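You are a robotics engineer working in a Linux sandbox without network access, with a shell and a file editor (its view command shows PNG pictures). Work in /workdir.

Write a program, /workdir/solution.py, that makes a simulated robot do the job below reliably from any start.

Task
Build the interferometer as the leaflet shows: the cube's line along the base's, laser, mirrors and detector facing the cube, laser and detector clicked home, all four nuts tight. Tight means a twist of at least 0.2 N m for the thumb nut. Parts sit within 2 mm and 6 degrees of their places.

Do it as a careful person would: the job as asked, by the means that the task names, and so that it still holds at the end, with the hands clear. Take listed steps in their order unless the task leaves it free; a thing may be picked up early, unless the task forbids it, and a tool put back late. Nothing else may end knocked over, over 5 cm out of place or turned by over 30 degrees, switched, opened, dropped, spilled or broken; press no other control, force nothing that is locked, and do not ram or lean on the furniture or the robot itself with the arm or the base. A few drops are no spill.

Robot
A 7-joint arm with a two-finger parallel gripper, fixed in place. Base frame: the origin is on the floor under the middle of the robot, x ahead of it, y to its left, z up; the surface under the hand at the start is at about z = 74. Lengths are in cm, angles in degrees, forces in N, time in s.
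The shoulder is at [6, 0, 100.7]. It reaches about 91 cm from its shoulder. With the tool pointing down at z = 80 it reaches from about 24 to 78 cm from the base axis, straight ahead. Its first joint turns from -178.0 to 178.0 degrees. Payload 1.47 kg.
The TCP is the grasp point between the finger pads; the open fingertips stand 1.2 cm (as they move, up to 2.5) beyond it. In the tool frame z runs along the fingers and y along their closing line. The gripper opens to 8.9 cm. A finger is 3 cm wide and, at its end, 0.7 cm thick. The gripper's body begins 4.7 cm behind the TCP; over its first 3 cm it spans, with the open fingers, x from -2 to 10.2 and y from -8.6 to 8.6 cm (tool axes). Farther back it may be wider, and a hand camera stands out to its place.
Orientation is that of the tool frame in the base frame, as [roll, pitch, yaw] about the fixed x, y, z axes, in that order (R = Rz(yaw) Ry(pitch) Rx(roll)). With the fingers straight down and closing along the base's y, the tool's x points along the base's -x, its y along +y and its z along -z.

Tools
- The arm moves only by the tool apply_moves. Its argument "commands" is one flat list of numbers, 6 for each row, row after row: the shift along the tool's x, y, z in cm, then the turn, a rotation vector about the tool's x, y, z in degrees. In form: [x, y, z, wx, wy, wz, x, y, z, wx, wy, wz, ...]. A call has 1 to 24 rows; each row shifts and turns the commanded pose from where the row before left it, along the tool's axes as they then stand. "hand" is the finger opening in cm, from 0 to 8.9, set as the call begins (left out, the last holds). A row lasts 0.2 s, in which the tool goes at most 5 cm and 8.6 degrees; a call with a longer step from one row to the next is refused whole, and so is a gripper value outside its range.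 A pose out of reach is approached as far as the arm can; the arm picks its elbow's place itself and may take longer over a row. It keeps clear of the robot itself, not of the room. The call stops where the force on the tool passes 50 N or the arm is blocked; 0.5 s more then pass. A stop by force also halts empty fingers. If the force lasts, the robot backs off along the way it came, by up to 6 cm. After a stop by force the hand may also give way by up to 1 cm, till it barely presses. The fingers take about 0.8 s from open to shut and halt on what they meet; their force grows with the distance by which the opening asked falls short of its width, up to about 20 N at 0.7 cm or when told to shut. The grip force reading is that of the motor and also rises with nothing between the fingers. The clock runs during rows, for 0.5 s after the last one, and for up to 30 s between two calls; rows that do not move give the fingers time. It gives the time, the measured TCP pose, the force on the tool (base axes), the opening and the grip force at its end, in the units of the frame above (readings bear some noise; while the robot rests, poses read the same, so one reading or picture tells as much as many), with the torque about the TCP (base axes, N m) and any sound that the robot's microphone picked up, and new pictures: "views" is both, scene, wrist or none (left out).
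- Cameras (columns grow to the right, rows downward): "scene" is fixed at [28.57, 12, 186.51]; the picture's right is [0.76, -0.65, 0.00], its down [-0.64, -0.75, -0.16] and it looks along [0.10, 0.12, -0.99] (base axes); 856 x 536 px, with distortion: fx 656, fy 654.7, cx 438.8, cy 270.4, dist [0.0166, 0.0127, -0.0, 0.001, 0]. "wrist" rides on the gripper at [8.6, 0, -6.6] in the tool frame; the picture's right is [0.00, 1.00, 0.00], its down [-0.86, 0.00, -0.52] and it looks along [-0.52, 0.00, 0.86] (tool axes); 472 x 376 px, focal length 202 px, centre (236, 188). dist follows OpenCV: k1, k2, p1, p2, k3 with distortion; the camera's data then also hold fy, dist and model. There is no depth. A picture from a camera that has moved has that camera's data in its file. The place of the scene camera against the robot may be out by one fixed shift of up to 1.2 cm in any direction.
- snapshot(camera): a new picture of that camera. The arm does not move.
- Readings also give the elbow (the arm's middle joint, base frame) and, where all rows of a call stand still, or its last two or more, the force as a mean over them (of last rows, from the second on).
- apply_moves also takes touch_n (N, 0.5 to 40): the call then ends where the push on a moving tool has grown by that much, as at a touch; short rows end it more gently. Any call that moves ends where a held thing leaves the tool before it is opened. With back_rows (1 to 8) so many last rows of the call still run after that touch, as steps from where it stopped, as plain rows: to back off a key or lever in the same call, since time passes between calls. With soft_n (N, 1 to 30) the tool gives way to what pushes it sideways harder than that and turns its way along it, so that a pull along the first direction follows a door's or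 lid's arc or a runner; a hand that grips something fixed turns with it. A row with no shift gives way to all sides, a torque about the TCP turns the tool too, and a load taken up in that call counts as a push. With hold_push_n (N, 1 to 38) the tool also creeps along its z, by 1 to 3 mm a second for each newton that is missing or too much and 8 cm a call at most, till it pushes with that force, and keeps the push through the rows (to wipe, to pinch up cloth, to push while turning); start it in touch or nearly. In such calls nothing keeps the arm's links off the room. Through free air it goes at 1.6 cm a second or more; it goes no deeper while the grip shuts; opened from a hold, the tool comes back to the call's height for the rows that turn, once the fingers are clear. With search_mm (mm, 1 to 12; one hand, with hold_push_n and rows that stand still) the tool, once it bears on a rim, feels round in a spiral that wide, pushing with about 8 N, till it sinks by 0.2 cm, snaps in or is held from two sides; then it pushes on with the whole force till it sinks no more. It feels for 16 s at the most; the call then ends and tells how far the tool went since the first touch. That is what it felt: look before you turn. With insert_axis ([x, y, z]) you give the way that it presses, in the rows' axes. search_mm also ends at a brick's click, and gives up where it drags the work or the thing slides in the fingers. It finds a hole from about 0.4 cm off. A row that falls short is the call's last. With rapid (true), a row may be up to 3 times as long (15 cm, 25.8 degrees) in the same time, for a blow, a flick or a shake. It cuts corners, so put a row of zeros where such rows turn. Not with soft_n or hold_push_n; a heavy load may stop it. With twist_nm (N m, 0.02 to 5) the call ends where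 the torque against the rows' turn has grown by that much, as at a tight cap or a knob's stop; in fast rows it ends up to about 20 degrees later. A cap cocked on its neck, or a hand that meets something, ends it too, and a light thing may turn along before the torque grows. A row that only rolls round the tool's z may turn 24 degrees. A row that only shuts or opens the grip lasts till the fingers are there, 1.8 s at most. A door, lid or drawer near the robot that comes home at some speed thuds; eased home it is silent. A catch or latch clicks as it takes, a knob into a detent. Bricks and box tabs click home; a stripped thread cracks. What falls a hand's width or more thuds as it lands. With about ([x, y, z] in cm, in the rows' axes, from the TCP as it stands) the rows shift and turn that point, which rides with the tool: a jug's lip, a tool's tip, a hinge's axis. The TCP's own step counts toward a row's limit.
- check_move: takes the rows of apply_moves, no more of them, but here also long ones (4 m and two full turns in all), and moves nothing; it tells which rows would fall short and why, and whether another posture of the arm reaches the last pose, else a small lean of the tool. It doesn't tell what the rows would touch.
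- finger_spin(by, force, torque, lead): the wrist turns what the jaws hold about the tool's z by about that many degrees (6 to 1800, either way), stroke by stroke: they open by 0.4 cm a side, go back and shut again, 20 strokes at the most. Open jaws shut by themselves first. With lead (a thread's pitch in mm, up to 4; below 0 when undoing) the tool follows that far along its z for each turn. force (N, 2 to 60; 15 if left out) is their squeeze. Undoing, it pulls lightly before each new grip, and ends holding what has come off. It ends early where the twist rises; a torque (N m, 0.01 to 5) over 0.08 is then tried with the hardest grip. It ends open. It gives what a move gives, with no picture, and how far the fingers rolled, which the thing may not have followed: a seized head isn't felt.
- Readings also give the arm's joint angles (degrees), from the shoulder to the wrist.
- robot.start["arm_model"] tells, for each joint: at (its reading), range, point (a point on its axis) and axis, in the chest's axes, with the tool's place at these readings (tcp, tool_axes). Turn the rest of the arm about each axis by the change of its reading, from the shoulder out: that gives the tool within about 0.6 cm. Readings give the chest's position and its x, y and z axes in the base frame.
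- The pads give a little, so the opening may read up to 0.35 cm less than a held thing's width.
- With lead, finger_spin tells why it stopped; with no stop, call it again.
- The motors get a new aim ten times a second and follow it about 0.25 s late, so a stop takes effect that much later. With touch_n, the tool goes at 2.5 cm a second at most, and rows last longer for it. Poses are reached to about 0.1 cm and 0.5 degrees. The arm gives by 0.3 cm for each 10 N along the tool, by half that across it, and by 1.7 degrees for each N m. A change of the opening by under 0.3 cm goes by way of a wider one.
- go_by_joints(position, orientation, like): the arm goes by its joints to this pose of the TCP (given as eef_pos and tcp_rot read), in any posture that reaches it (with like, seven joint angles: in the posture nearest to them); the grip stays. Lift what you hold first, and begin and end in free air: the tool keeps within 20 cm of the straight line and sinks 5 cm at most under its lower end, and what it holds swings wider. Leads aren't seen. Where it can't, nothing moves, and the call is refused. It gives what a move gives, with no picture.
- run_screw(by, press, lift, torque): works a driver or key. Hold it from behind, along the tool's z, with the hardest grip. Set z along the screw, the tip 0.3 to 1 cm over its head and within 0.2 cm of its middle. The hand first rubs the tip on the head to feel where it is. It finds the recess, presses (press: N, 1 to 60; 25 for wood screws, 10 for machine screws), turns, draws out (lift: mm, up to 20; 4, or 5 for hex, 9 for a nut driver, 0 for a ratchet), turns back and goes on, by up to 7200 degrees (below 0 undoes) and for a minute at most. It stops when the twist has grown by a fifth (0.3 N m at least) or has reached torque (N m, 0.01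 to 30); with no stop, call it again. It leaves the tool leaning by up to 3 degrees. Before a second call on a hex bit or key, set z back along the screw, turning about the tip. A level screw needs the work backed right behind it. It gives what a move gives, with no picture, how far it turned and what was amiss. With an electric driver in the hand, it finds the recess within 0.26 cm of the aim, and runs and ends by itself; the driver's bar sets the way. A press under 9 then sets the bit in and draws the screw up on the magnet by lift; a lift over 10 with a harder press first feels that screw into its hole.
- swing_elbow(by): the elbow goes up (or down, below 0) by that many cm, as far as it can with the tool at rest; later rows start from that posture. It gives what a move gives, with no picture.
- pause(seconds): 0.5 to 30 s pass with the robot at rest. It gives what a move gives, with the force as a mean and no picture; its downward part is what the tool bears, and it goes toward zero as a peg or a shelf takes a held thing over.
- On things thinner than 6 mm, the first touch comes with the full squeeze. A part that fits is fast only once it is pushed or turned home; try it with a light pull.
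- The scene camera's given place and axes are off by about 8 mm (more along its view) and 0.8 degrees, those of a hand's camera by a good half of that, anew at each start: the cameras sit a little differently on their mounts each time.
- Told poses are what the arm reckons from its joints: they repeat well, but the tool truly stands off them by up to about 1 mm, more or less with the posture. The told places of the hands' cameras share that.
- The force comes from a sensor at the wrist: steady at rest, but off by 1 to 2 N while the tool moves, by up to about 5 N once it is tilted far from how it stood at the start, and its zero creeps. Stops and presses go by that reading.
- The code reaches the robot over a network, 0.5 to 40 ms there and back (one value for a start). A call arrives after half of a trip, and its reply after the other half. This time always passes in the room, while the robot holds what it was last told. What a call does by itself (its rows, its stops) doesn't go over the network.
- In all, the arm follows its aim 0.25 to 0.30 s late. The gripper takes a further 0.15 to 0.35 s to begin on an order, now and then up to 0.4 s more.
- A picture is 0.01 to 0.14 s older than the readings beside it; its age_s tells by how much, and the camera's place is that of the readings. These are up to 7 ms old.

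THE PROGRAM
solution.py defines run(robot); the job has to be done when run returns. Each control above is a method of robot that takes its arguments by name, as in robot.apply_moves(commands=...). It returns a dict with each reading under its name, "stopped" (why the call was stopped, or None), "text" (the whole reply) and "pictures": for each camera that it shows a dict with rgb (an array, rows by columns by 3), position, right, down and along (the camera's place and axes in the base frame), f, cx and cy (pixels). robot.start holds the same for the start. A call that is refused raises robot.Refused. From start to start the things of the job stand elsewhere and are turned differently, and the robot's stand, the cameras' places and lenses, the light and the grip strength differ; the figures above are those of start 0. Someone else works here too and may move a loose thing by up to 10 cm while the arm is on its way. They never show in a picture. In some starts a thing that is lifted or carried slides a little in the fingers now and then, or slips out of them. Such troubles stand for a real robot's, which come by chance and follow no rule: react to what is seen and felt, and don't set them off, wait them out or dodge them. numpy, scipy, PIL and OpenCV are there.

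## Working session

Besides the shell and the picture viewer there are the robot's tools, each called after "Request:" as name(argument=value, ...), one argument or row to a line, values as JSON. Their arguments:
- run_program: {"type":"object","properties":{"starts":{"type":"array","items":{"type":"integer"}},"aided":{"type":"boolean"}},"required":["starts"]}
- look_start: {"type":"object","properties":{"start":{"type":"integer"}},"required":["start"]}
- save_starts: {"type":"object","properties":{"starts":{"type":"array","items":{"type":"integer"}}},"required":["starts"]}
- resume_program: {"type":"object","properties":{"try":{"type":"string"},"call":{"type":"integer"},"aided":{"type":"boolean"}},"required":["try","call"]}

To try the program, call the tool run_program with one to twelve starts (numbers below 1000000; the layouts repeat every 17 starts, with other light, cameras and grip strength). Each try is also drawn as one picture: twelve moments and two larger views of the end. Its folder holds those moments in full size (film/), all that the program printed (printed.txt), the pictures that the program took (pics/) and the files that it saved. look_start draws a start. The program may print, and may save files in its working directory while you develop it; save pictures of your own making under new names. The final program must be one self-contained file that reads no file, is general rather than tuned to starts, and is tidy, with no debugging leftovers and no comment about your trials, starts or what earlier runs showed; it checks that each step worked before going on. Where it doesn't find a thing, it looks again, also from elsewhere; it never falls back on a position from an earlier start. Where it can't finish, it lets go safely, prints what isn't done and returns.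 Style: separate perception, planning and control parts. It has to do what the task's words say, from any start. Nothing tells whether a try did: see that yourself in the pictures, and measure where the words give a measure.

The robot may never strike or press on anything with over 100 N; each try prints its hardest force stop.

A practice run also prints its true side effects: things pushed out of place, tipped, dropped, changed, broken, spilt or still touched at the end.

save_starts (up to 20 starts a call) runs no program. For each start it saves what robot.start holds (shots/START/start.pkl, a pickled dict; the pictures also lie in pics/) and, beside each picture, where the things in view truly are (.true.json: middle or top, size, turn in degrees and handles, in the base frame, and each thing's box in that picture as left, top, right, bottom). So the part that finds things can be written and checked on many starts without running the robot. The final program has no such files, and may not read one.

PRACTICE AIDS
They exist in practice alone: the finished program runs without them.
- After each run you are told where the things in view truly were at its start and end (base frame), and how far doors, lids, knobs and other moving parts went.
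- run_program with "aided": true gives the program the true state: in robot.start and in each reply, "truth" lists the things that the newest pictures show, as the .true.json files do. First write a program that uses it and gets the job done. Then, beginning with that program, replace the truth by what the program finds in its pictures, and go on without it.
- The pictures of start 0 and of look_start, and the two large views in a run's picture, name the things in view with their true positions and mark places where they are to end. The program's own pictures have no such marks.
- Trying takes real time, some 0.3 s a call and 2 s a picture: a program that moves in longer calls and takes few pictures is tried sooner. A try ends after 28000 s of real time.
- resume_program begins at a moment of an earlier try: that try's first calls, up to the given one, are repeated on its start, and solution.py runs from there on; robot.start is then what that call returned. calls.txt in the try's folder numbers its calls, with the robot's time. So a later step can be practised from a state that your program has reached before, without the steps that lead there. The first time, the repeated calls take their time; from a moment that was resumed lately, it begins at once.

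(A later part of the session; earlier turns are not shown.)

```bash
cd /workdir && cat src/26_survey.py src/30_kin.py src/32_clear.py
```

```text
def bench_outline(views, world):
    """The convex outline of the bench top, as far as the views show it."""
    grid = bench_grid(world, 0.3)
    votes, seen = np.zeros((2,) + grid.shape[:2], np.float32)
    for view in views:
        free = (view.hand_depth > 99).astype(np.float32)
        near = (np.sum((grid - view.camera.p) ** 2, axis=2) / 900) ** -2
        votes += near * view.sample(free * (ANY_LIGHT[MATERIAL["bench"]][view.codes] > 1), grid)
        seen += near * view.sample(free, grid)
    top = cv2.morphologyEx((votes > 0.5 * seen + 0.02).astype(np.uint8), cv2.MORPH_OPEN, np.ones((5, 5)))
    _, labels, stats, _ = cv2.connectedComponentsWithStats(top)
    large = (stats[labels, cv2.CC_STAT_AREA] > 1000) & (top > 0)
    if not large.any():
        raise Trouble("the bench top was not seen")
    return cv2.approxPolyDP(cv2.convexHull(grid[large][:, :2].astype(np.float32)), 0.25, True)[:, 0].astype(float)


def with_depth(sights):
    return [(sight.view, sight.depth) for sight in sights]


def find_large(kind, sights, world):
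    """The best match for a large thing anywhere on the bench."""
    spots = bench_grid(world, 2.0).reshape(-1, 3)
    x, y = world.base.pose.local(spots)[:, :2].T
    spots = spots[(np.abs(x) < 25) & (y > 10) & (y < 40) if kind is LEAFLET else
                  world.open_to(spots, 4) & (world.support(spots) <= world.table)]
    pose = search(kind, spots, sights, 2.0, 8 if kind is LEAFLET else 15, 5, 50)[0].pose
    pose = climb(kind.shape, pose, sights, np.array([0.4, 0.4, 0, 0, 0, 2]))
    pose, edges = fit_edges(kind.shape, pose, with_depth(sights), np.array([0.5, 0.5, 0.01, 0.01, 0.01, 2]))
    match = rate(kind, pose, sights)
    match.edges = edges
    return match


def settle(kind, pose):
    """The pose with the side that is nearly uppermost turned truly up."""
    ups = np.array(kind.ups) @ pose.R.T
    up = ups[ups[:, 2].argmax()] if kind.period else pose.R[:, 2] * np.sign(pose.R[2, 2])
    if not kind.period and abs(pose.R[2, 2]) < 0.7:
        up = unit(EZ - pose.R[:, 2] * pose.R[2, 2])
    return Pose(pose.p, swing(up, EZ) @ pose.R)


def polish(kind, pose, sights):
    """Fits all six degrees of freedom, by colour and then by edges."""
    pose = climb(kind.shape, pose, sights, np.array([0.12, 0.12, 0.12, 7, 7, 5]), rounds=10)
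    pose, edges = fit_edges(kind.shape, pose, with_depth(sights), np.array([0.2, 0.2, 0.2, 6, 6, 6]))
    if kind.reversible and pose.tilt > 90:
        pose = pose @ Pose(R=turn(EX, 180))
    resting = settle(kind, pose)
    if resting.gap(pose)[1] < 6:
        resting, support = fit_edges(kind.shape, resting, with_depth(sights), np.array([0.2, 0.2, 0.1, 0.01, 0.01, 6]),
                                     reaches=(2, 1.5, 1.5))
        if support > edges - 0.04:
            pose, edges = resting, support
    match = rate(kind, pose, sights)
    match.edges = edges
    return match


def apart(a, b):
    return float(np.linalg.norm((a - b)[:2]))


def candidates(kind, points, sights, world):
    """For each distinct point, the likeliest resting poses of the kind there and the sights that show them."""
    found, done = [], []
    for point in points:
        near = best_sights(sights, np.r_[point[:2], world.support(point) + 1.4], 3)
        if near and all(apart(point, other) > 1.2 for other in done):
            done.append(point)
            options = search_near(kind, point, near, world, keep=2)
            best = options[0]
            if best.quality > 0.03:
                best.edges = fit_edges(kind.shape, best.pose, with_depth(near), np.array([0.2, 0.2, 0.2, 3, 3, 6]))[1]
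                found.append((best, near))
    return found


def examine(match, sights, world):
    """The exact pose and posture of a thing that was roughly matched, from close sights."""
    kind = match.kind
    options = search_near(kind, match.pose.p, sights, world, radius=0.5, keep=7)
    options += search(kind, np.array([np.r_[match.pose.p[:2], world.support(match.pose.p) + 0.3]]), sights,
                      0.5, 20, 2, 120, (EZ,))
    return max((polish(kind, option.pose, sights) for option in options), key=lambda option: option.merit)


def weight_of(match, sights):
    """A match's merit per area of the thing that the sights show, to compare matches from different sights."""
    return match.merit / max(sum(sight.worth(match.pose.p) for sight in sights) * sights[0].view.f ** 2, 1)


def identify(world, views, centre, radius, exact=False):
    """Replaces what is believed about the small loose things near the centre by what the views show."""
    before = [thing for thing in world.things
              if thing.kind in SMALL_KINDS and not thing.built_in and apart(thing.pose.p, centre) < radius]
    world.things = [thing for thing in world.things if thing not in before]
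    world.leads = [lead for lead in world.leads if apart(lead.pose.p, centre) > radius / 2]
    sights = [Sight(view, world) for view in views]
    kinds = [kind for kind in SMALL_KINDS if world.wanted(kind)]
    peaks = {tell: blobs(tell, sights, world, centre, radius) for tell in {tell for kind in kinds for tell in kind.tells}}
    rough = []
    for kind in kinds:
        count = 3 if exact else 2 * world.wanted(kind) + 6
        points = [thing.pose.p for thing in before if thing.kind is kind]
        rough += candidates(kind, points + [point for tell in kind.tells for point in peaks[tell][:count]], sights, world)
    rough.sort(key=lambda entry: -weight_of(*entry))
    while rough:
        rivals = [entry for entry in rough if apart(entry[0].pose.p, rough[0][0].pose.p) < 1.5]
        rough = [entry for entry in rough if not any(entry is rival for rival in rivals)]
        if exact and rivals[0][0].quality > 0.08:
            firsts = {match.kind: (match, near) for match, near in rivals[::-1] if match.merit > 0.4 * rivals[0][0].merit}
            rivals = sorted(((examine(match, near, world), near) for match, near in firsts.values()),
                            key=lambda entry: -weight_of(*entry))
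        best = rivals[0][0]
        taken = any(solid.distance(best.pose.p) < 0.1 for thing in world.things for solid in thing.solids
                    if thing.kind is not BASE)
        debug("match", best.kind.name, world.base.pose.local(best.pose.p), f"t{best.pose.tilt:.0f} q{best.quality:.2f} e{best.edges:.2f}",
              f"w{weight_of(*rivals[0]):.2f}", [f"{m.kind.name} {weight_of(m, n):.2f}" for m, n in rivals[1:]], taken)
        if not taken and best.quality > 0.12 and best.edges > (0.3 if exact else 0.15):
            world.things.append(Thing(best.kind, best.pose, weight=weight_of(*rivals[0])))
            rivals = rivals[1:]
        if not exact:
            world.leads += [Thing(match.kind, match.pose, weight=weight_of(match, near)) for match, near in rivals]
    world.leads += [thing for thing in before if apart(thing.pose.p, centre) > radius / 2
                    and all(apart(thing.pose.p, other.pose.p) > 1.5 for other in world.loose(thing.kind))]


def find_lid(sights, world):
    points = blobs("black", sights, world, world.base.pose.p, np.inf)[:12]
    found = candidates(LID, points, sights, world)
    return max(found, key=lambda entry: weight_of(*entry))[0] if found else None


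def map_bench(world, views):
    """Finds all loose things anew, the large ones first so that they explain their own pixels."""
    world.things = [thing for thing in world.things if thing.built_in or thing is world.base]
    world.leads = []
    for kind in (TRAY, LEAFLET, BOARD, WALL, LID):
        if kind in (TRAY, LEAFLET, BOARD) or world.wanted(kind):
            sights = [Sight(view, world) for view in views]
            match = find_lid(sights, world) if kind is LID else find_large(kind, sights, world)
            if match and match.quality > 0.2:
                world.things.append(Thing(kind, match.pose))
    identify(world, views, world.base.pose.p, np.inf)


def refit(thing, views, world, reach=0.4):
    """The match of a thing that lies level, within some reach of where it is believed to be."""
    sights = [Sight(view, world, [thing]) for view in views]
    spin = math.degrees(reach / max(thing.kind.radius, 3))
    pose = climb(thing.kind.shape, thing.pose, sights, np.array([reach / 2, reach / 2, 0, 0, 0, spin / 2]))
    pose, edges = fit_edges(thing.kind.shape, pose, with_depth(sights), np.array([0.3, 0.3, 0.01, 0.01, 0.01, 4]),
                            faint=thing.kind.faint)
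    match = rate(thing.kind, pose, sights)
    match.edges = edges
    return match


def track_base(world, views, hiding=()):
    """Follows the base if it has been nudged; tells how well its edges fit."""
    solids = [solid for thing in world.things if thing.kind is not LID for solid in thing.solids] + list(hiding)
    sights = [(view, np.minimum(view.cast(solids)[0], view.hand_depth)) for view in views]
    slack = np.array([0.5, 0.5, 0.002, 0.002, 0.002, 2])
    pose, edges = fit_edges(BASE.shape, world.base.pose, sights, slack, reaches=(2.5, 2, 1.5, 1.5))
    if edges < 0.45:
        for reaches in ((6, 4, 3, 2, 1.5, 1.5), (14, 10, 7, 5, 3, 2, 1.5, 1.5)):
            pose, edges = max((pose, edges), fit_edges(BASE.shape, world.base.pose, sights, slack, reaches=reaches),
                              key=lambda fit: fit[1])
    debug("base", world.base.pose.local(pose.p), f"{wrap(pose.yaw - world.base.pose.yaw):.2f} e{edges:.2f}")
    if edges > 0.25:
        world.move_base(level(np.r_[pose.p[:2], world.base.pose.p[2]], pose.yaw))
    return edges


def find_in_hand(thing, expected, view, world):
    """The pose of the held thing: nearly as expected, unless the picture shows that it has slid."""
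    shape, axes, sights = thing.kind.shape, view.tool.R, [Sight(view, world, [thing])]
    spin = 3 if thing.kind is LID else 0.5
    matches = []
    for slack in ((0.15, 0.04, 0.02, 0.2, 0.3, spin), (0.3, 0.04, 0.3, 0.4, 6, spin)):
        pose = climb(shape, expected, sights, np.array(slack), axes=axes)
        pose = pose if slack[2] > 0.1 or thing.kind is LID else expected
        pose, edges = fit_edges(shape, pose, with_depth(sights), np.array(slack) / 2, axes, faint=thing.kind.faint)
        matches.append(rate(thing.kind, pose, sights))
        matches[-1].edges = edges
        debug("hand", (pose.p - expected.p) @ axes, Rotation.from_matrix(pose.R @ expected.R.T).as_rotvec(degrees=True) @ axes,
              f"q{matches[-1].quality:.2f} e{edges:.2f}")
    firm, slid = matches
    return slid if slid.edges > firm.edges + 0.07 or slid.quality > firm.quality + 0.1 else firm


# ======================================================================================
# Planning
# ======================================================================================

class Kinematics:
    """Forward and inverse kinematics from the robot's own description of its joints."""

    LIMIT_MARGIN = 4.0

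    def __init__(self, start):
        model = start["arm_model"]
        self.at = np.array(model["at"], float)
        self.low, self.high = np.array(model["range"], float).T
        chest = np.array(start["chest position"], float)
        self.points = np.array(model["point"], float) + chest
        self.axes = unit(model["axis"])
        self.cross = np.array([np.cross(np.eye(3), a) for a in self.axes])
        self.tool = Pose(np.array(model["tcp"]) + chest,
                         Rotation.from_matrix(np.array(model["tool_axes"]).T).as_matrix())
        self.shoulder = self.points[0]

    def forward(self, q):
        """The tool's pose, and each joint's point and axis."""
        a = np.radians(q - self.at)[:, None, None]
        turns = np.eye(3) + np.sin(a) * self.cross + (1 - np.cos(a)) * self.cross @ self.cross
        R, t = np.eye(3), np.zeros(3)
        points, axes = np.empty((7, 3)), np.empty((7, 3))
        for j in range(7):
            points[j], axes[j] = R @ self.points[j] + t, R @ self.axes[j]
            R = R @ turns[j]
            t = points[j] - R @ self.points[j]
        return Pose(t, R) @ self.tool, points, axes

    def descend(self, pose, q):
        """Joint angles near q that reach the pose, or None."""
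        q = np.array(q, float)
        ease = np.array([1, 1, 0.35, 1, 1, 1, 1])
        last = np.inf
        for step in range(60):
            tool, points, axes = self.forward(q)
            error = np.r_[pose.p - tool.p, 30 * Rotation.from_matrix(pose.R @ tool.R.T).as_rotvec()]
            size = np.linalg.norm(error)
            if size < 0.02:
                return q
            if step > 8 and size > 0.97 * last:
                return None
            last = size
            J = np.vstack([np.cross(axes, tool.p - points).T, 30 * axes.T]) * ease
            move = np.degrees(ease * (J.T @ np.linalg.solve(J @ J.T + np.eye(6), error)))
            q = np.clip(q + move * min(1, 25 / np.abs(move).max()),
                        self.low + self.LIMIT_MARGIN, self.high - self.LIMIT_MARGIN)
        return None

    def posture(self, pose, roll_room=6.0):
        """Elbow-up joint angles for the pose, with room left for the wrist to roll; else None."""
        wrist = pose.p - 15 * pose.R[:, 2] - self.shoulder
        if np.linalg.norm(wrist) > 78:
            return None
        azimuth = bearing(wrist)
        seed = np.array([azimuth, 20, 0, 90, 0, 70, 0.0])
        flange = self.forward(seed)[0].R
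        rolled = flange.T @ swing(pose.R[:, 2], flange[:, 2]) @ pose.R
        seed[6] = np.clip(bearing(rolled[:, 0]), -160, 160)
        q = self.descend(pose, seed)
        if q is None or abs(q[6]) > self.high[6] - roll_room or abs(q[2]) > 30 or q[3] < 28:
            return None
        return q

    def azimuth(self, point):
        return bearing(np.asarray(point) - self.shoulder)


def box_gaps(p, R, half, q, S, size):
    """Gaps between pairs of boxes along their best separating axis; below 0 where they overlap."""
    T, t = np.einsum("nji,njk->nik", R, S), np.einsum("nji,nj->ni", R, q - p)
    A, i, j = np.abs(T), [1, 2, 0], [2, 0, 1]
    own = np.abs(t) - half - np.einsum("nij,nj->ni", A, size)
    other = np.abs(np.einsum("nij,ni->nj", T, t)) - size - np.einsum("nij,ni->nj", A, half)
    crossed = (np.abs(t[:, j, None] * T[:, i] - t[:, i, None] * T[:, j]) - half[:, i, None] * A[:, j]
               - half[:, j, None] * A[:, i] - size[:, None, i] * A[:, :, j] - size[:, None, j] * A[:, :, i])
    crossed = np.where(A < 0.995, crossed / np.sqrt(np.maximum(1 - T ** 2, 0.009)), -np.inf)
    return np.maximum(np.maximum(own, other).max(1), crossed.max((1, 2)))


class Boxes:
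    """Solids, stacked for quick tests of clearance."""

    FAR = 3.0

    def __init__(self, solids):
        self.p, self.R = np.array([s.pose.p for s in solids]), np.array([s.pose.R for s in solids])
        self.half, self.round = np.array([s.half for s in solids]), np.array([s.round for s in solids])
        self.top = self.p[:, 2] + (np.abs(self.R[:, 2]) * self.half).sum(1)

    def gaps(self, moving, pose=Pose()):
        """For each solid, its gap to the nearest of the moving ones at that pose (FAR at most)."""
        p, R = pose(moving.p), pose.R @ moving.R
        apart = np.abs(np.einsum("mnj,njk->mnk", p[:, None] - self.p, self.R)) - self.half
        a, b = np.nonzero(apart.max(2) < np.linalg.norm(moving.half, axis=1)[:, None] + self.FAR)
        gaps = box_gaps(p[a], R[a], moving.half[a], self.p[b], self.R[b], self.half[b])
        close = self.round[b] & (gaps < 1)
        if close.any():     # a cylinder is what three turned boxes have in common
            m, n = a[close], b[close]
            for spin in turn(EZ, [30, 60]):
                gaps[close] = np.maximum(gaps[close], box_gaps(p[m], R[m], moving.half[m], self.p[n],
                                                               self.R[n] @ spin, self.half[n]))
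        least = np.full(len(self.p), self.FAR)
        np.minimum.at(least, b, gaps)
        return least

    def clearance(self, moving, pose=Pose()):
        return float(self.gaps(moving, pose).min())


@cache
def hand_boxes(width, shut=None):
    return Boxes(hand_solids(width, shut) + [CAMERA_POD])


def obstacles(world, without=None, blanket=0.0):
    """The bench top and all things on it."""
    bench = block((-200, -200, world.table - 50), (200, 200, world.table + blanket))
    return Boxes([bench] + [solid for thing in world.things if thing is not without for solid in thing.solids])
```

```bash
cd /workdir && cat src/34_grasp.py src/40_arm.py
```

```text
@dataclass
class Grasp:
    """The tool's pose in the thing's frame, the width between the pads, and the opening to come with."""
    tool: Pose
    width: float
    opening: float
    merit: float

    @property
    def hand(self):
        return hand_boxes(round(self.opening, 2), round(self.width, 2))


def closing_axes(handle):
    """The nearly level lines along which the fingers can close on a solid, with its width along each."""
    axes = handle.pose.R.T
    if not handle.round:
        lines = list(zip(axes, 2 * handle.half))
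    elif abs(axes[2, 2]) > 0.7:
        lines = [(spoke, 2 * handle.half[0]) for spoke in turn(axes[2], np.arange(0, 180, 15)) @ axes[0]]
    else:
        lines = [(unit(np.cross(axes[2], EZ)), 2 * handle.half[0]), (axes[2], 2 * handle.half[2])]
    return [(sense * axis, width) for axis, width in lines for sense in (1, -1) if abs(axis[2]) < 0.6 and width < 6]


def grasps(thing, leans):
    """All sensible grasps of a thing as it lies, with the tool at these leans from upright; the best first."""
    pad = np.array([(x, 0, -z) for x in midpoints(2.8, 0.14) for z in np.arange(0.12, 3.4, 0.14)])
    found = []
    for handle in [thing.solids[k] for k in thing.kind.handles]:
        for closing, width in closing_axes(handle):
            down = unit(closing * closing[2] - EZ)
            side = np.cross(closing, down)
            local = np.abs(down @ handle.pose.R)
            depth = local[2] * handle.half[2] + (math.hypot(*local[:2]) * handle.half[0] if handle.round
                                                 else local[:2] @ handle.half[:2])
            on_face = thing.kind.half[0] < 0.9 and thing.kind.period and abs(closing @ thing.pose.R[:, 0]) > 0.9
            lifts = [lift for lift in (0.17, 0.3, 0.55, 0.85, 1.15, 1.5, 1.9) if lift < 2 * depth - 0.4]
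            for lean in leans:
                R = turn(closing, -lean) @ np.c_[side, closing, down]
                sine = math.sin(math.radians(lean))
                ways = np.array(list(itertools.product(lifts, np.arange(-5, 6) * 0.4 if lean else np.arange(-2, 3) * 0.5)))
                tips = handle.pose.p + np.outer(depth - ways[:, 0] - 1.5 * abs(sine), down) + np.outer(ways[:, 1], side)
                touched = tips[:, None] + pad @ R.T
                inside = handle.distance(touched) < 0
                if handle.round and abs(closing @ handle.pose.R[:, 2]) < 0.5:
                    inside &= np.linalg.norm(handle.pose.local(touched)[..., :2], axis=-1) < 0.45
                for tip, (lift, _), points, mask in zip(tips, ways, touched, inside):
                    if mask.sum() >= 15:
                        off_centre = abs((points[mask].mean(0) - handle.pose.p) @ side)
                        merit = (2 * math.sqrt(min(mask.sum() * 0.02, 3.6) / 3.6) - off_centre * (2.5 if handle.round else 1.2)
                                 - 0.2 * abs((tip - handle.pose.p) @ side) - 0.35 * abs(lift - 0.85) - abs(lean) / 40
                                 - 0.6 * on_face - 1.5 * abs(closing[2]))
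                        tool = thing.pose.inv() @ Pose(tip - R[:, 2] * finger_reach(width), R)
                        found += [Grasp(tool, width, width + 1.0, merit), Grasp(tool, width, width + 0.5, merit - 0.6)]
    return sorted(found, key=lambda grasp: -grasp.merit)


def twins(kind, pose):
    """The poses in which a kind looks the same as in this one, the same way up."""
    return [pose @ level((0, 0, 0), yaw) for yaw in np.arange(0, 360, kind.period or 15)]


@dataclass
class Transfer:
    """One pick and place: into the thing's seat if final, else onto a free spot of the bench."""
    thing: Thing
    grasp: Grasp
    goal: Pose
    final: bool = False


class Planner:
    """Chooses viewpoints, routes and grasps that the arm reaches and that touch nothing else."""

    APPROACH = 4.0
    UPRIGHT_LEANS = (0, -12, 12, -24, 24, -34)
    TIPPING_LEANS = (-55, -62, 30, 36)

    def __init__(self, kinematics, world):
        self.kinematics, self.world = kinematics, world

    def posture(self, tool, around, roll_room=6.0):
        """Joint angles for the tool's pose that keep the wrist and the forearm off the things, or None."""
        q = self.kinematics.posture(tool, roll_room)
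        return q if q is not None and around.clearance(self.links(q)) > 0.5 else None

    def links(self, q):
        tool, joints, _ = self.kinematics.forward(q)
        return Boxes([Solid(Pose(joints[4] + share * (joints[3] - joints[4]), tool.R), np.full(3, 4.8))
                      for share in (0, 0.25, 0.5, 0.75)])

    def room(self, grasp, pose, around):
        """Gaps between each obstacle and the hand, as it comes to hold a thing at the pose."""
        tool = pose @ grasp.tool
        gaps = around.gaps(grasp.hand, tool)
        if gaps.min() > 0.1:
            for way in (-tool.R[:, 2] * self.APPROACH / 2, -tool.R[:, 2] * self.APPROACH, EZ * self.APPROACH):
                gaps = np.minimum(gaps, around.gaps(grasp.hand, tool.shifted(way)))
        return gaps

    def reaches(self, tool, around):
        return all(self.posture(tool.shifted(way), around) is not None
                   for way in (0, -tool.R[:, 2] * self.APPROACH, EZ * 7))

    def choose_goal(self, grasp, goals, around):
        """The first of the goals at which this grasp can let go."""
        for goal in goals:
            if self.room(grasp, goal, around).min() > 0.15 and self.reaches(goal @ grasp.tool, around):
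                return goal
        return None

    def best_transfer(self, thing, leans, goals_for, around=None):
        """The best grasp that also suits one of its goals; goals_for(grasp) lists those."""
        around = around or obstacles(self.world, thing)
        beside = around.top > min(solid.corners[:, 2].min() for solid in thing.solids) + 0.25
        best, best_score, reached, failures = None, -np.inf, {}, {}
        for grasp in grasps(thing, leans):
            if grasp.merit + 1.5 <= best_score:
                break
            tool, way = thing.pose @ grasp.tool, grasp.tool.R.round(2).tobytes()
            if not reached.get(way, True) or failures.get(way, 0) > 300:
                continue
            gaps = self.room(grasp, thing.pose, around)
            score = grasp.merit + 3 * gaps[beside].min(initial=0.5)
            if gaps.min() > 0.1 and score > best_score:
                if way not in reached:
                    reached[way] = self.reaches(tool, around)
                goals = goals_for(grasp) if reached[way] else []
                goal = self.choose_goal(grasp, goals, around)
                if goal:
                    best, best_score = Transfer(thing, grasp, goal), score
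                else:
                    failures[way] = failures.get(way, 0) + (len(goals) or np.inf)
        return best

    def easiest_first(self, grasp, goals):
        """The goals in the order of how little they roll the wrist and how little the tool leans inward."""
        def strain(goal):
            tool = goal @ grasp.tool
            outward = unit((tool.p - self.kinematics.shoulder) * (1, 1, 0))
            return -(tool.R[:, 0] + tool.R[:, 2] / 2) @ outward
        return sorted(goals, key=strain)

    def free_spots(self, thing, radius, count=6):
        """Open places of the bench within easy reach, the best first."""
        world = self.world
        spots = bench_grid(world, 1.5).reshape(-1, 3)
        free = world.inset(spots) - 1
        for other in world.things:
            for solid in other.solids[:4] if other is not thing else ():
                free = np.minimum(free, solid.distance(spots + 0.3 * EZ) - 4 * (other.kind is LEAFLET))
            if other.kind is WALL and other is not thing:
                free[np.all(np.abs(other.pose.local(spots)[:, :2]) < (9.6, 7.9), axis=1)] = 0
        reach = np.linalg.norm((spots - self.kinematics.shoulder)[:, :2], axis=1)
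        cost = (0.03 * np.linalg.norm(spots - thing.pose.p, axis=1) - 0.5 * np.minimum(free - radius, 8)
                + 0.2 * np.maximum(np.abs(reach - 48) - 10, 0) + 1000 * (free < radius + 1.5))
        chosen = []
        while len(chosen) < count and cost.min() < 500:
            chosen.append(spots[cost.argmin()])
            cost[np.linalg.norm(spots - chosen[-1], axis=1) < 6] = 1000
        return chosen

    def bench_poses(self, thing, R):
        """Poses with the side up that R has up, at each free spot in turn, in steps of yaw."""
        radius = 12.5 if thing.kind is WALL else 15 if thing.kind is LID else 2
        return [[Pose(spot + thing.kind.rest_height(R) * EZ, spin @ R) for spin in turn(EZ, np.arange(0, 360, 20))]
                for spot in self.free_spots(thing, radius)]

    def tipping(self, thing, around=None):
        """A transfer that tips a lying or upside-down thing by a quarter turn towards standing."""
        known = {}

        def goals_for(grasp):
            tool = thing.pose @ grasp.tool
            lean_sense = np.sign(np.cross(-EZ, tool.R[:, 2]) @ tool.R[:, 1])
            R = settle(thing.kind, Pose(R=turn(tool.R[:, 1], -90 * lean_sense) @ thing.pose.R)).R
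            upness = abs if thing.kind.reversible else float
            if upness(R[2, 2]) < upness(thing.pose.R[2, 2]) + 0.4:
                return []
            key = R.round(1).tobytes()
            if key not in known:
                known[key] = self.bench_poses(thing, R)[:3]
            return [goal for poses in known[key] for goal in self.easiest_first(grasp, poses)[:7]]

        return self.best_transfer(thing, self.TIPPING_LEANS, goals_for, around)

    def shifting(self, thing, places=None):
        """A transfer that puts a thing on a free spot as it lies."""
        places = places or self.bench_poses(thing, settle(thing.kind, thing.pose).R)
        return self.best_transfer(thing, self.UPRIGHT_LEANS + (34, -45), lambda grasp: [
            goal for poses in places for goal in self.easiest_first(grasp, poses)[:6]])

    def tipping_places(self, thing):
        """Poses on the bench in which a lying thing could be tipped up."""
        around, places = obstacles(self.world, thing), []
        for poses in self.bench_poses(thing, settle(thing.kind, thing.pose).R):
            places.append([pose for pose in poses[::3] if self.tipping(Thing(thing.kind, pose), around)])
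            if sum(map(len, places)) >= 3:
                break
        return places

    def seating(self, thing, seat):
        """A transfer of a standing thing into its seat."""
        goals = twins(thing.kind, self.world.base.pose @ seat)
        transfer = self.best_transfer(thing, self.UPRIGHT_LEANS, lambda grasp: self.easiest_first(grasp, goals))
        if transfer:
            transfer.final = True
        return transfer

    def next_transfer(self, thing, seat):
        """The next transfer that brings a thing nearer its seat; if it is hemmed in, one that clears a neighbour."""
        if thing.pose.tilt < 40:
            transfer = self.seating(thing, seat) or self.shifting(thing)
        else:
            transfer = self.tipping(thing) or self.shifting(thing, self.tipping_places(thing))
        if transfer:
            return transfer
        loose = [other for other in self.world.things if other is not thing and not other.built_in
                 and other.kind in (*SMALL_KINDS, WALL, LID)]
        gap = {other: min(solid.distance(thing.pose.p) for solid in other.solids) for other in loose}
        for other in sorted((other for other in loose if gap[other] < 6), key=gap.get):
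            transfer = self.shifting(other)
            if transfer:
                return transfer
        raise Trouble(f"no way to take hold of the {thing.kind.name}")

    def blanketed(self, without=None):
        """The obstacles, under a blanket that covers small things wherever they may be."""
        return obstacles(self.world, without, BLANKET)

    def viewpoints(self, point, count, distance=5.5, first=0):
        """Tool poses round a point from which the camera sees it well, as different as can be."""
        around, hand = self.blanketed(), hand_boxes(WIDE_OPEN)
        screens = [solid for thing in self.world.things for solid in thing.solids
                   if thing.kind is not LID and solid.distance(point) > 0.6]
        azimuth, options = self.kinematics.azimuth(point), []
        for heading in range(-150, 151, 25):
            for extra, lean in sorted(itertools.product((0, 1, 2.5, 5, 9), (0, 12, 25, 38)), key=lambda x: x[0] + x[1] / 6):
                R = turn(turn(EZ, azimuth) @ EY, -lean) @ hand_down(azimuth + heading)
                tool = Pose(point - R[:, 2] * (distance + extra), R)
                if around.clearance(hand, tool) > 1.0 and self.posture(tool, around) is not None:
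                    eye = tool(CAMERA_SEAT)
                    hidden = np.mean([any(solid.entry(eye, unit(point + z * EZ - eye)[None])[0] < np.linalg.norm(point - eye)
                                          for solid in screens) for z in (-0.7, 0, 0.7)])
                    options.append((tool, unit(eye - point), heading, extra / 20 + 1.2 * hidden))
                    break
        chosen = []
        while options and len(chosen) < count:
            chosen.append(min(options, key=lambda option: option[3] + (
                -min(np.linalg.norm(option[1] - other[1]) for other in chosen) if chosen else abs(option[2] - first) / 300)))
            options = [option for option in options if option is not chosen[-1]]
        if not chosen:
            raise Trouble("no place to look from")
        return [option[0] for option in sorted(chosen, key=lambda option: option[2])]

    def above(self, tool, height, q, around):
        """The pose raised to a height over the bench (drawn in if that is out of reach), with its joint angles."""
        rise = max(self.world.table + height - tool.p[2], 0)
        for inward in (0, 0.35, 0.8):
            pose = tool.shifted(rise * (EZ + inward * unit((self.kinematics.shoulder - tool.p) * (1, 1, 0))))
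            joints = self.posture(pose, around) if q is None else self.kinematics.descend(pose, q)
            if joints is not None:
                return pose, joints
        return None, None

    def route(self, start, q, goal, moving, without=None):
        """A clear way: the pose to rise to, the joint angles to swing through, and the pose to sink from."""
        around, covered = obstacles(self.world, without), self.blanketed(without)
        for height in (0, 8, 10, 12, 14, 17, 21, 26, 32):
            (risen, first), (sunk, last) = self.above(start, height, q, around), self.above(goal, height, None, around)
            if risen and sunk:
                path = np.linspace(first, last, 2 + int(np.abs(last - first).max() / 3))
                if all(covered.clearance(moving, self.kinematics.forward(joints)[0]) > 0.9
                       and around.clearance(self.links(joints)) > 0.4 for joints in path):
                    return risen, path, sunk
        raise Trouble("no clear way for the arm")


# ======================================================================================
# Control
# ======================================================================================

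class Arm:
    """The robot's controls in terms of poses, and its wrist camera."""

    def __init__(self, robot):
        self.robot, self.reply = robot, robot.start
        self.kinematics, self.optics = Kinematics(robot.start), Optics()

    @property
    def tool(self):
        return Pose(self.reply["eef_pos"], Rotation.from_euler("xyz", self.reply["tcp_rot"], degrees=True).as_matrix())

    @property
    def joints(self):
        return np.array(self.reply["joint angles"], float)

    @property
    def width(self):
        return self.reply["width"]

    def call(self, control, **arguments):
        """Runs one control and tells why it stopped early, if it did."""
        try:
            self.reply = getattr(self.robot, control)(**arguments)
        except self.robot.Refused as refusal:
            raise Trouble(f"{control} was refused: {refusal}") from None
        return self.reply["stopped"]

    def glide(self, target, step=2.0, **options):
        """Goes straight to the pose, in rows of at most that step; tells why it stopped early, if it did."""
        here = self.tool
        distance, angle = here.gap(target)
        count = max(1, math.ceil(distance / step), math.ceil(angle / (3 * min(step, 2.5))))
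        spin = Rotation.from_matrix(here.R.T @ target.R).as_rotvec(degrees=True) / count
        shift = (target.p - here.p) @ here.R / count
        rows = [np.r_[Rotation.from_rotvec(-k * spin, degrees=True).apply(shift), spin] for k in range(count)]
        for first in range(0, count, 24):
            stopped = self.call("apply_moves", commands=np.ravel(rows[first:first + 24]).tolist(), **options)
            if stopped:
                return stopped
        return None

    def move(self, target, step=2.0, **options):
        """A straight move that has to arrive."""
        stopped = self.glide(target, step, **options)
        if stopped or self.tool.gap(target)[0] > 0.6:
            raise Trouble(f"a move ended early: {stopped or 'it fell short'}")

    def settle_at(self, target):
        """Takes out what is left of the error after a move."""
        for _ in range(2):
            distance, angle = self.tool.gap(target)
            if distance > 0.012 or angle > 0.12:
                self.move(target, 0.5)

    def swing_to(self, pose, q):
        orientation = Rotation.from_matrix(pose.R).as_euler("xyz", degrees=True)
        stopped = self.call("go_by_joints", position=pose.p.tolist(), orientation=orientation.tolist(), like=q.tolist())
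        if stopped:
            raise Trouble(f"a swing ended early: {stopped}")

    def swing_along(self, path, end):
        """Follows joint angles to the pose at their end, in as few swings as keep near a straight line."""
        poses = [self.kinematics.forward(q)[0] for q in path[:-1]] + [end]
        points = np.array([pose.p for pose in poses])
        bulge = np.linalg.norm(np.cross(points - points[0], unit(points[-1] - points[0])), axis=1).max()
        pieces = 1 + int(math.sqrt(bulge / 10))
        for piece in range(1, pieces + 1):
            k = round(piece * (len(path) - 1) / pieces)
            self.swing_to(poses[k], path[k])

    def set_hand(self, opening):
        self.call("apply_moves", commands=[0] * 6, hand=float(np.clip(opening, 0, WIDE_OPEN)))

    def look(self):
        self.call("apply_moves", commands=[0] * 6, views="wrist")
        return View(self.reply["pictures"]["wrist"], self.tool, self.width, self.optics)
```

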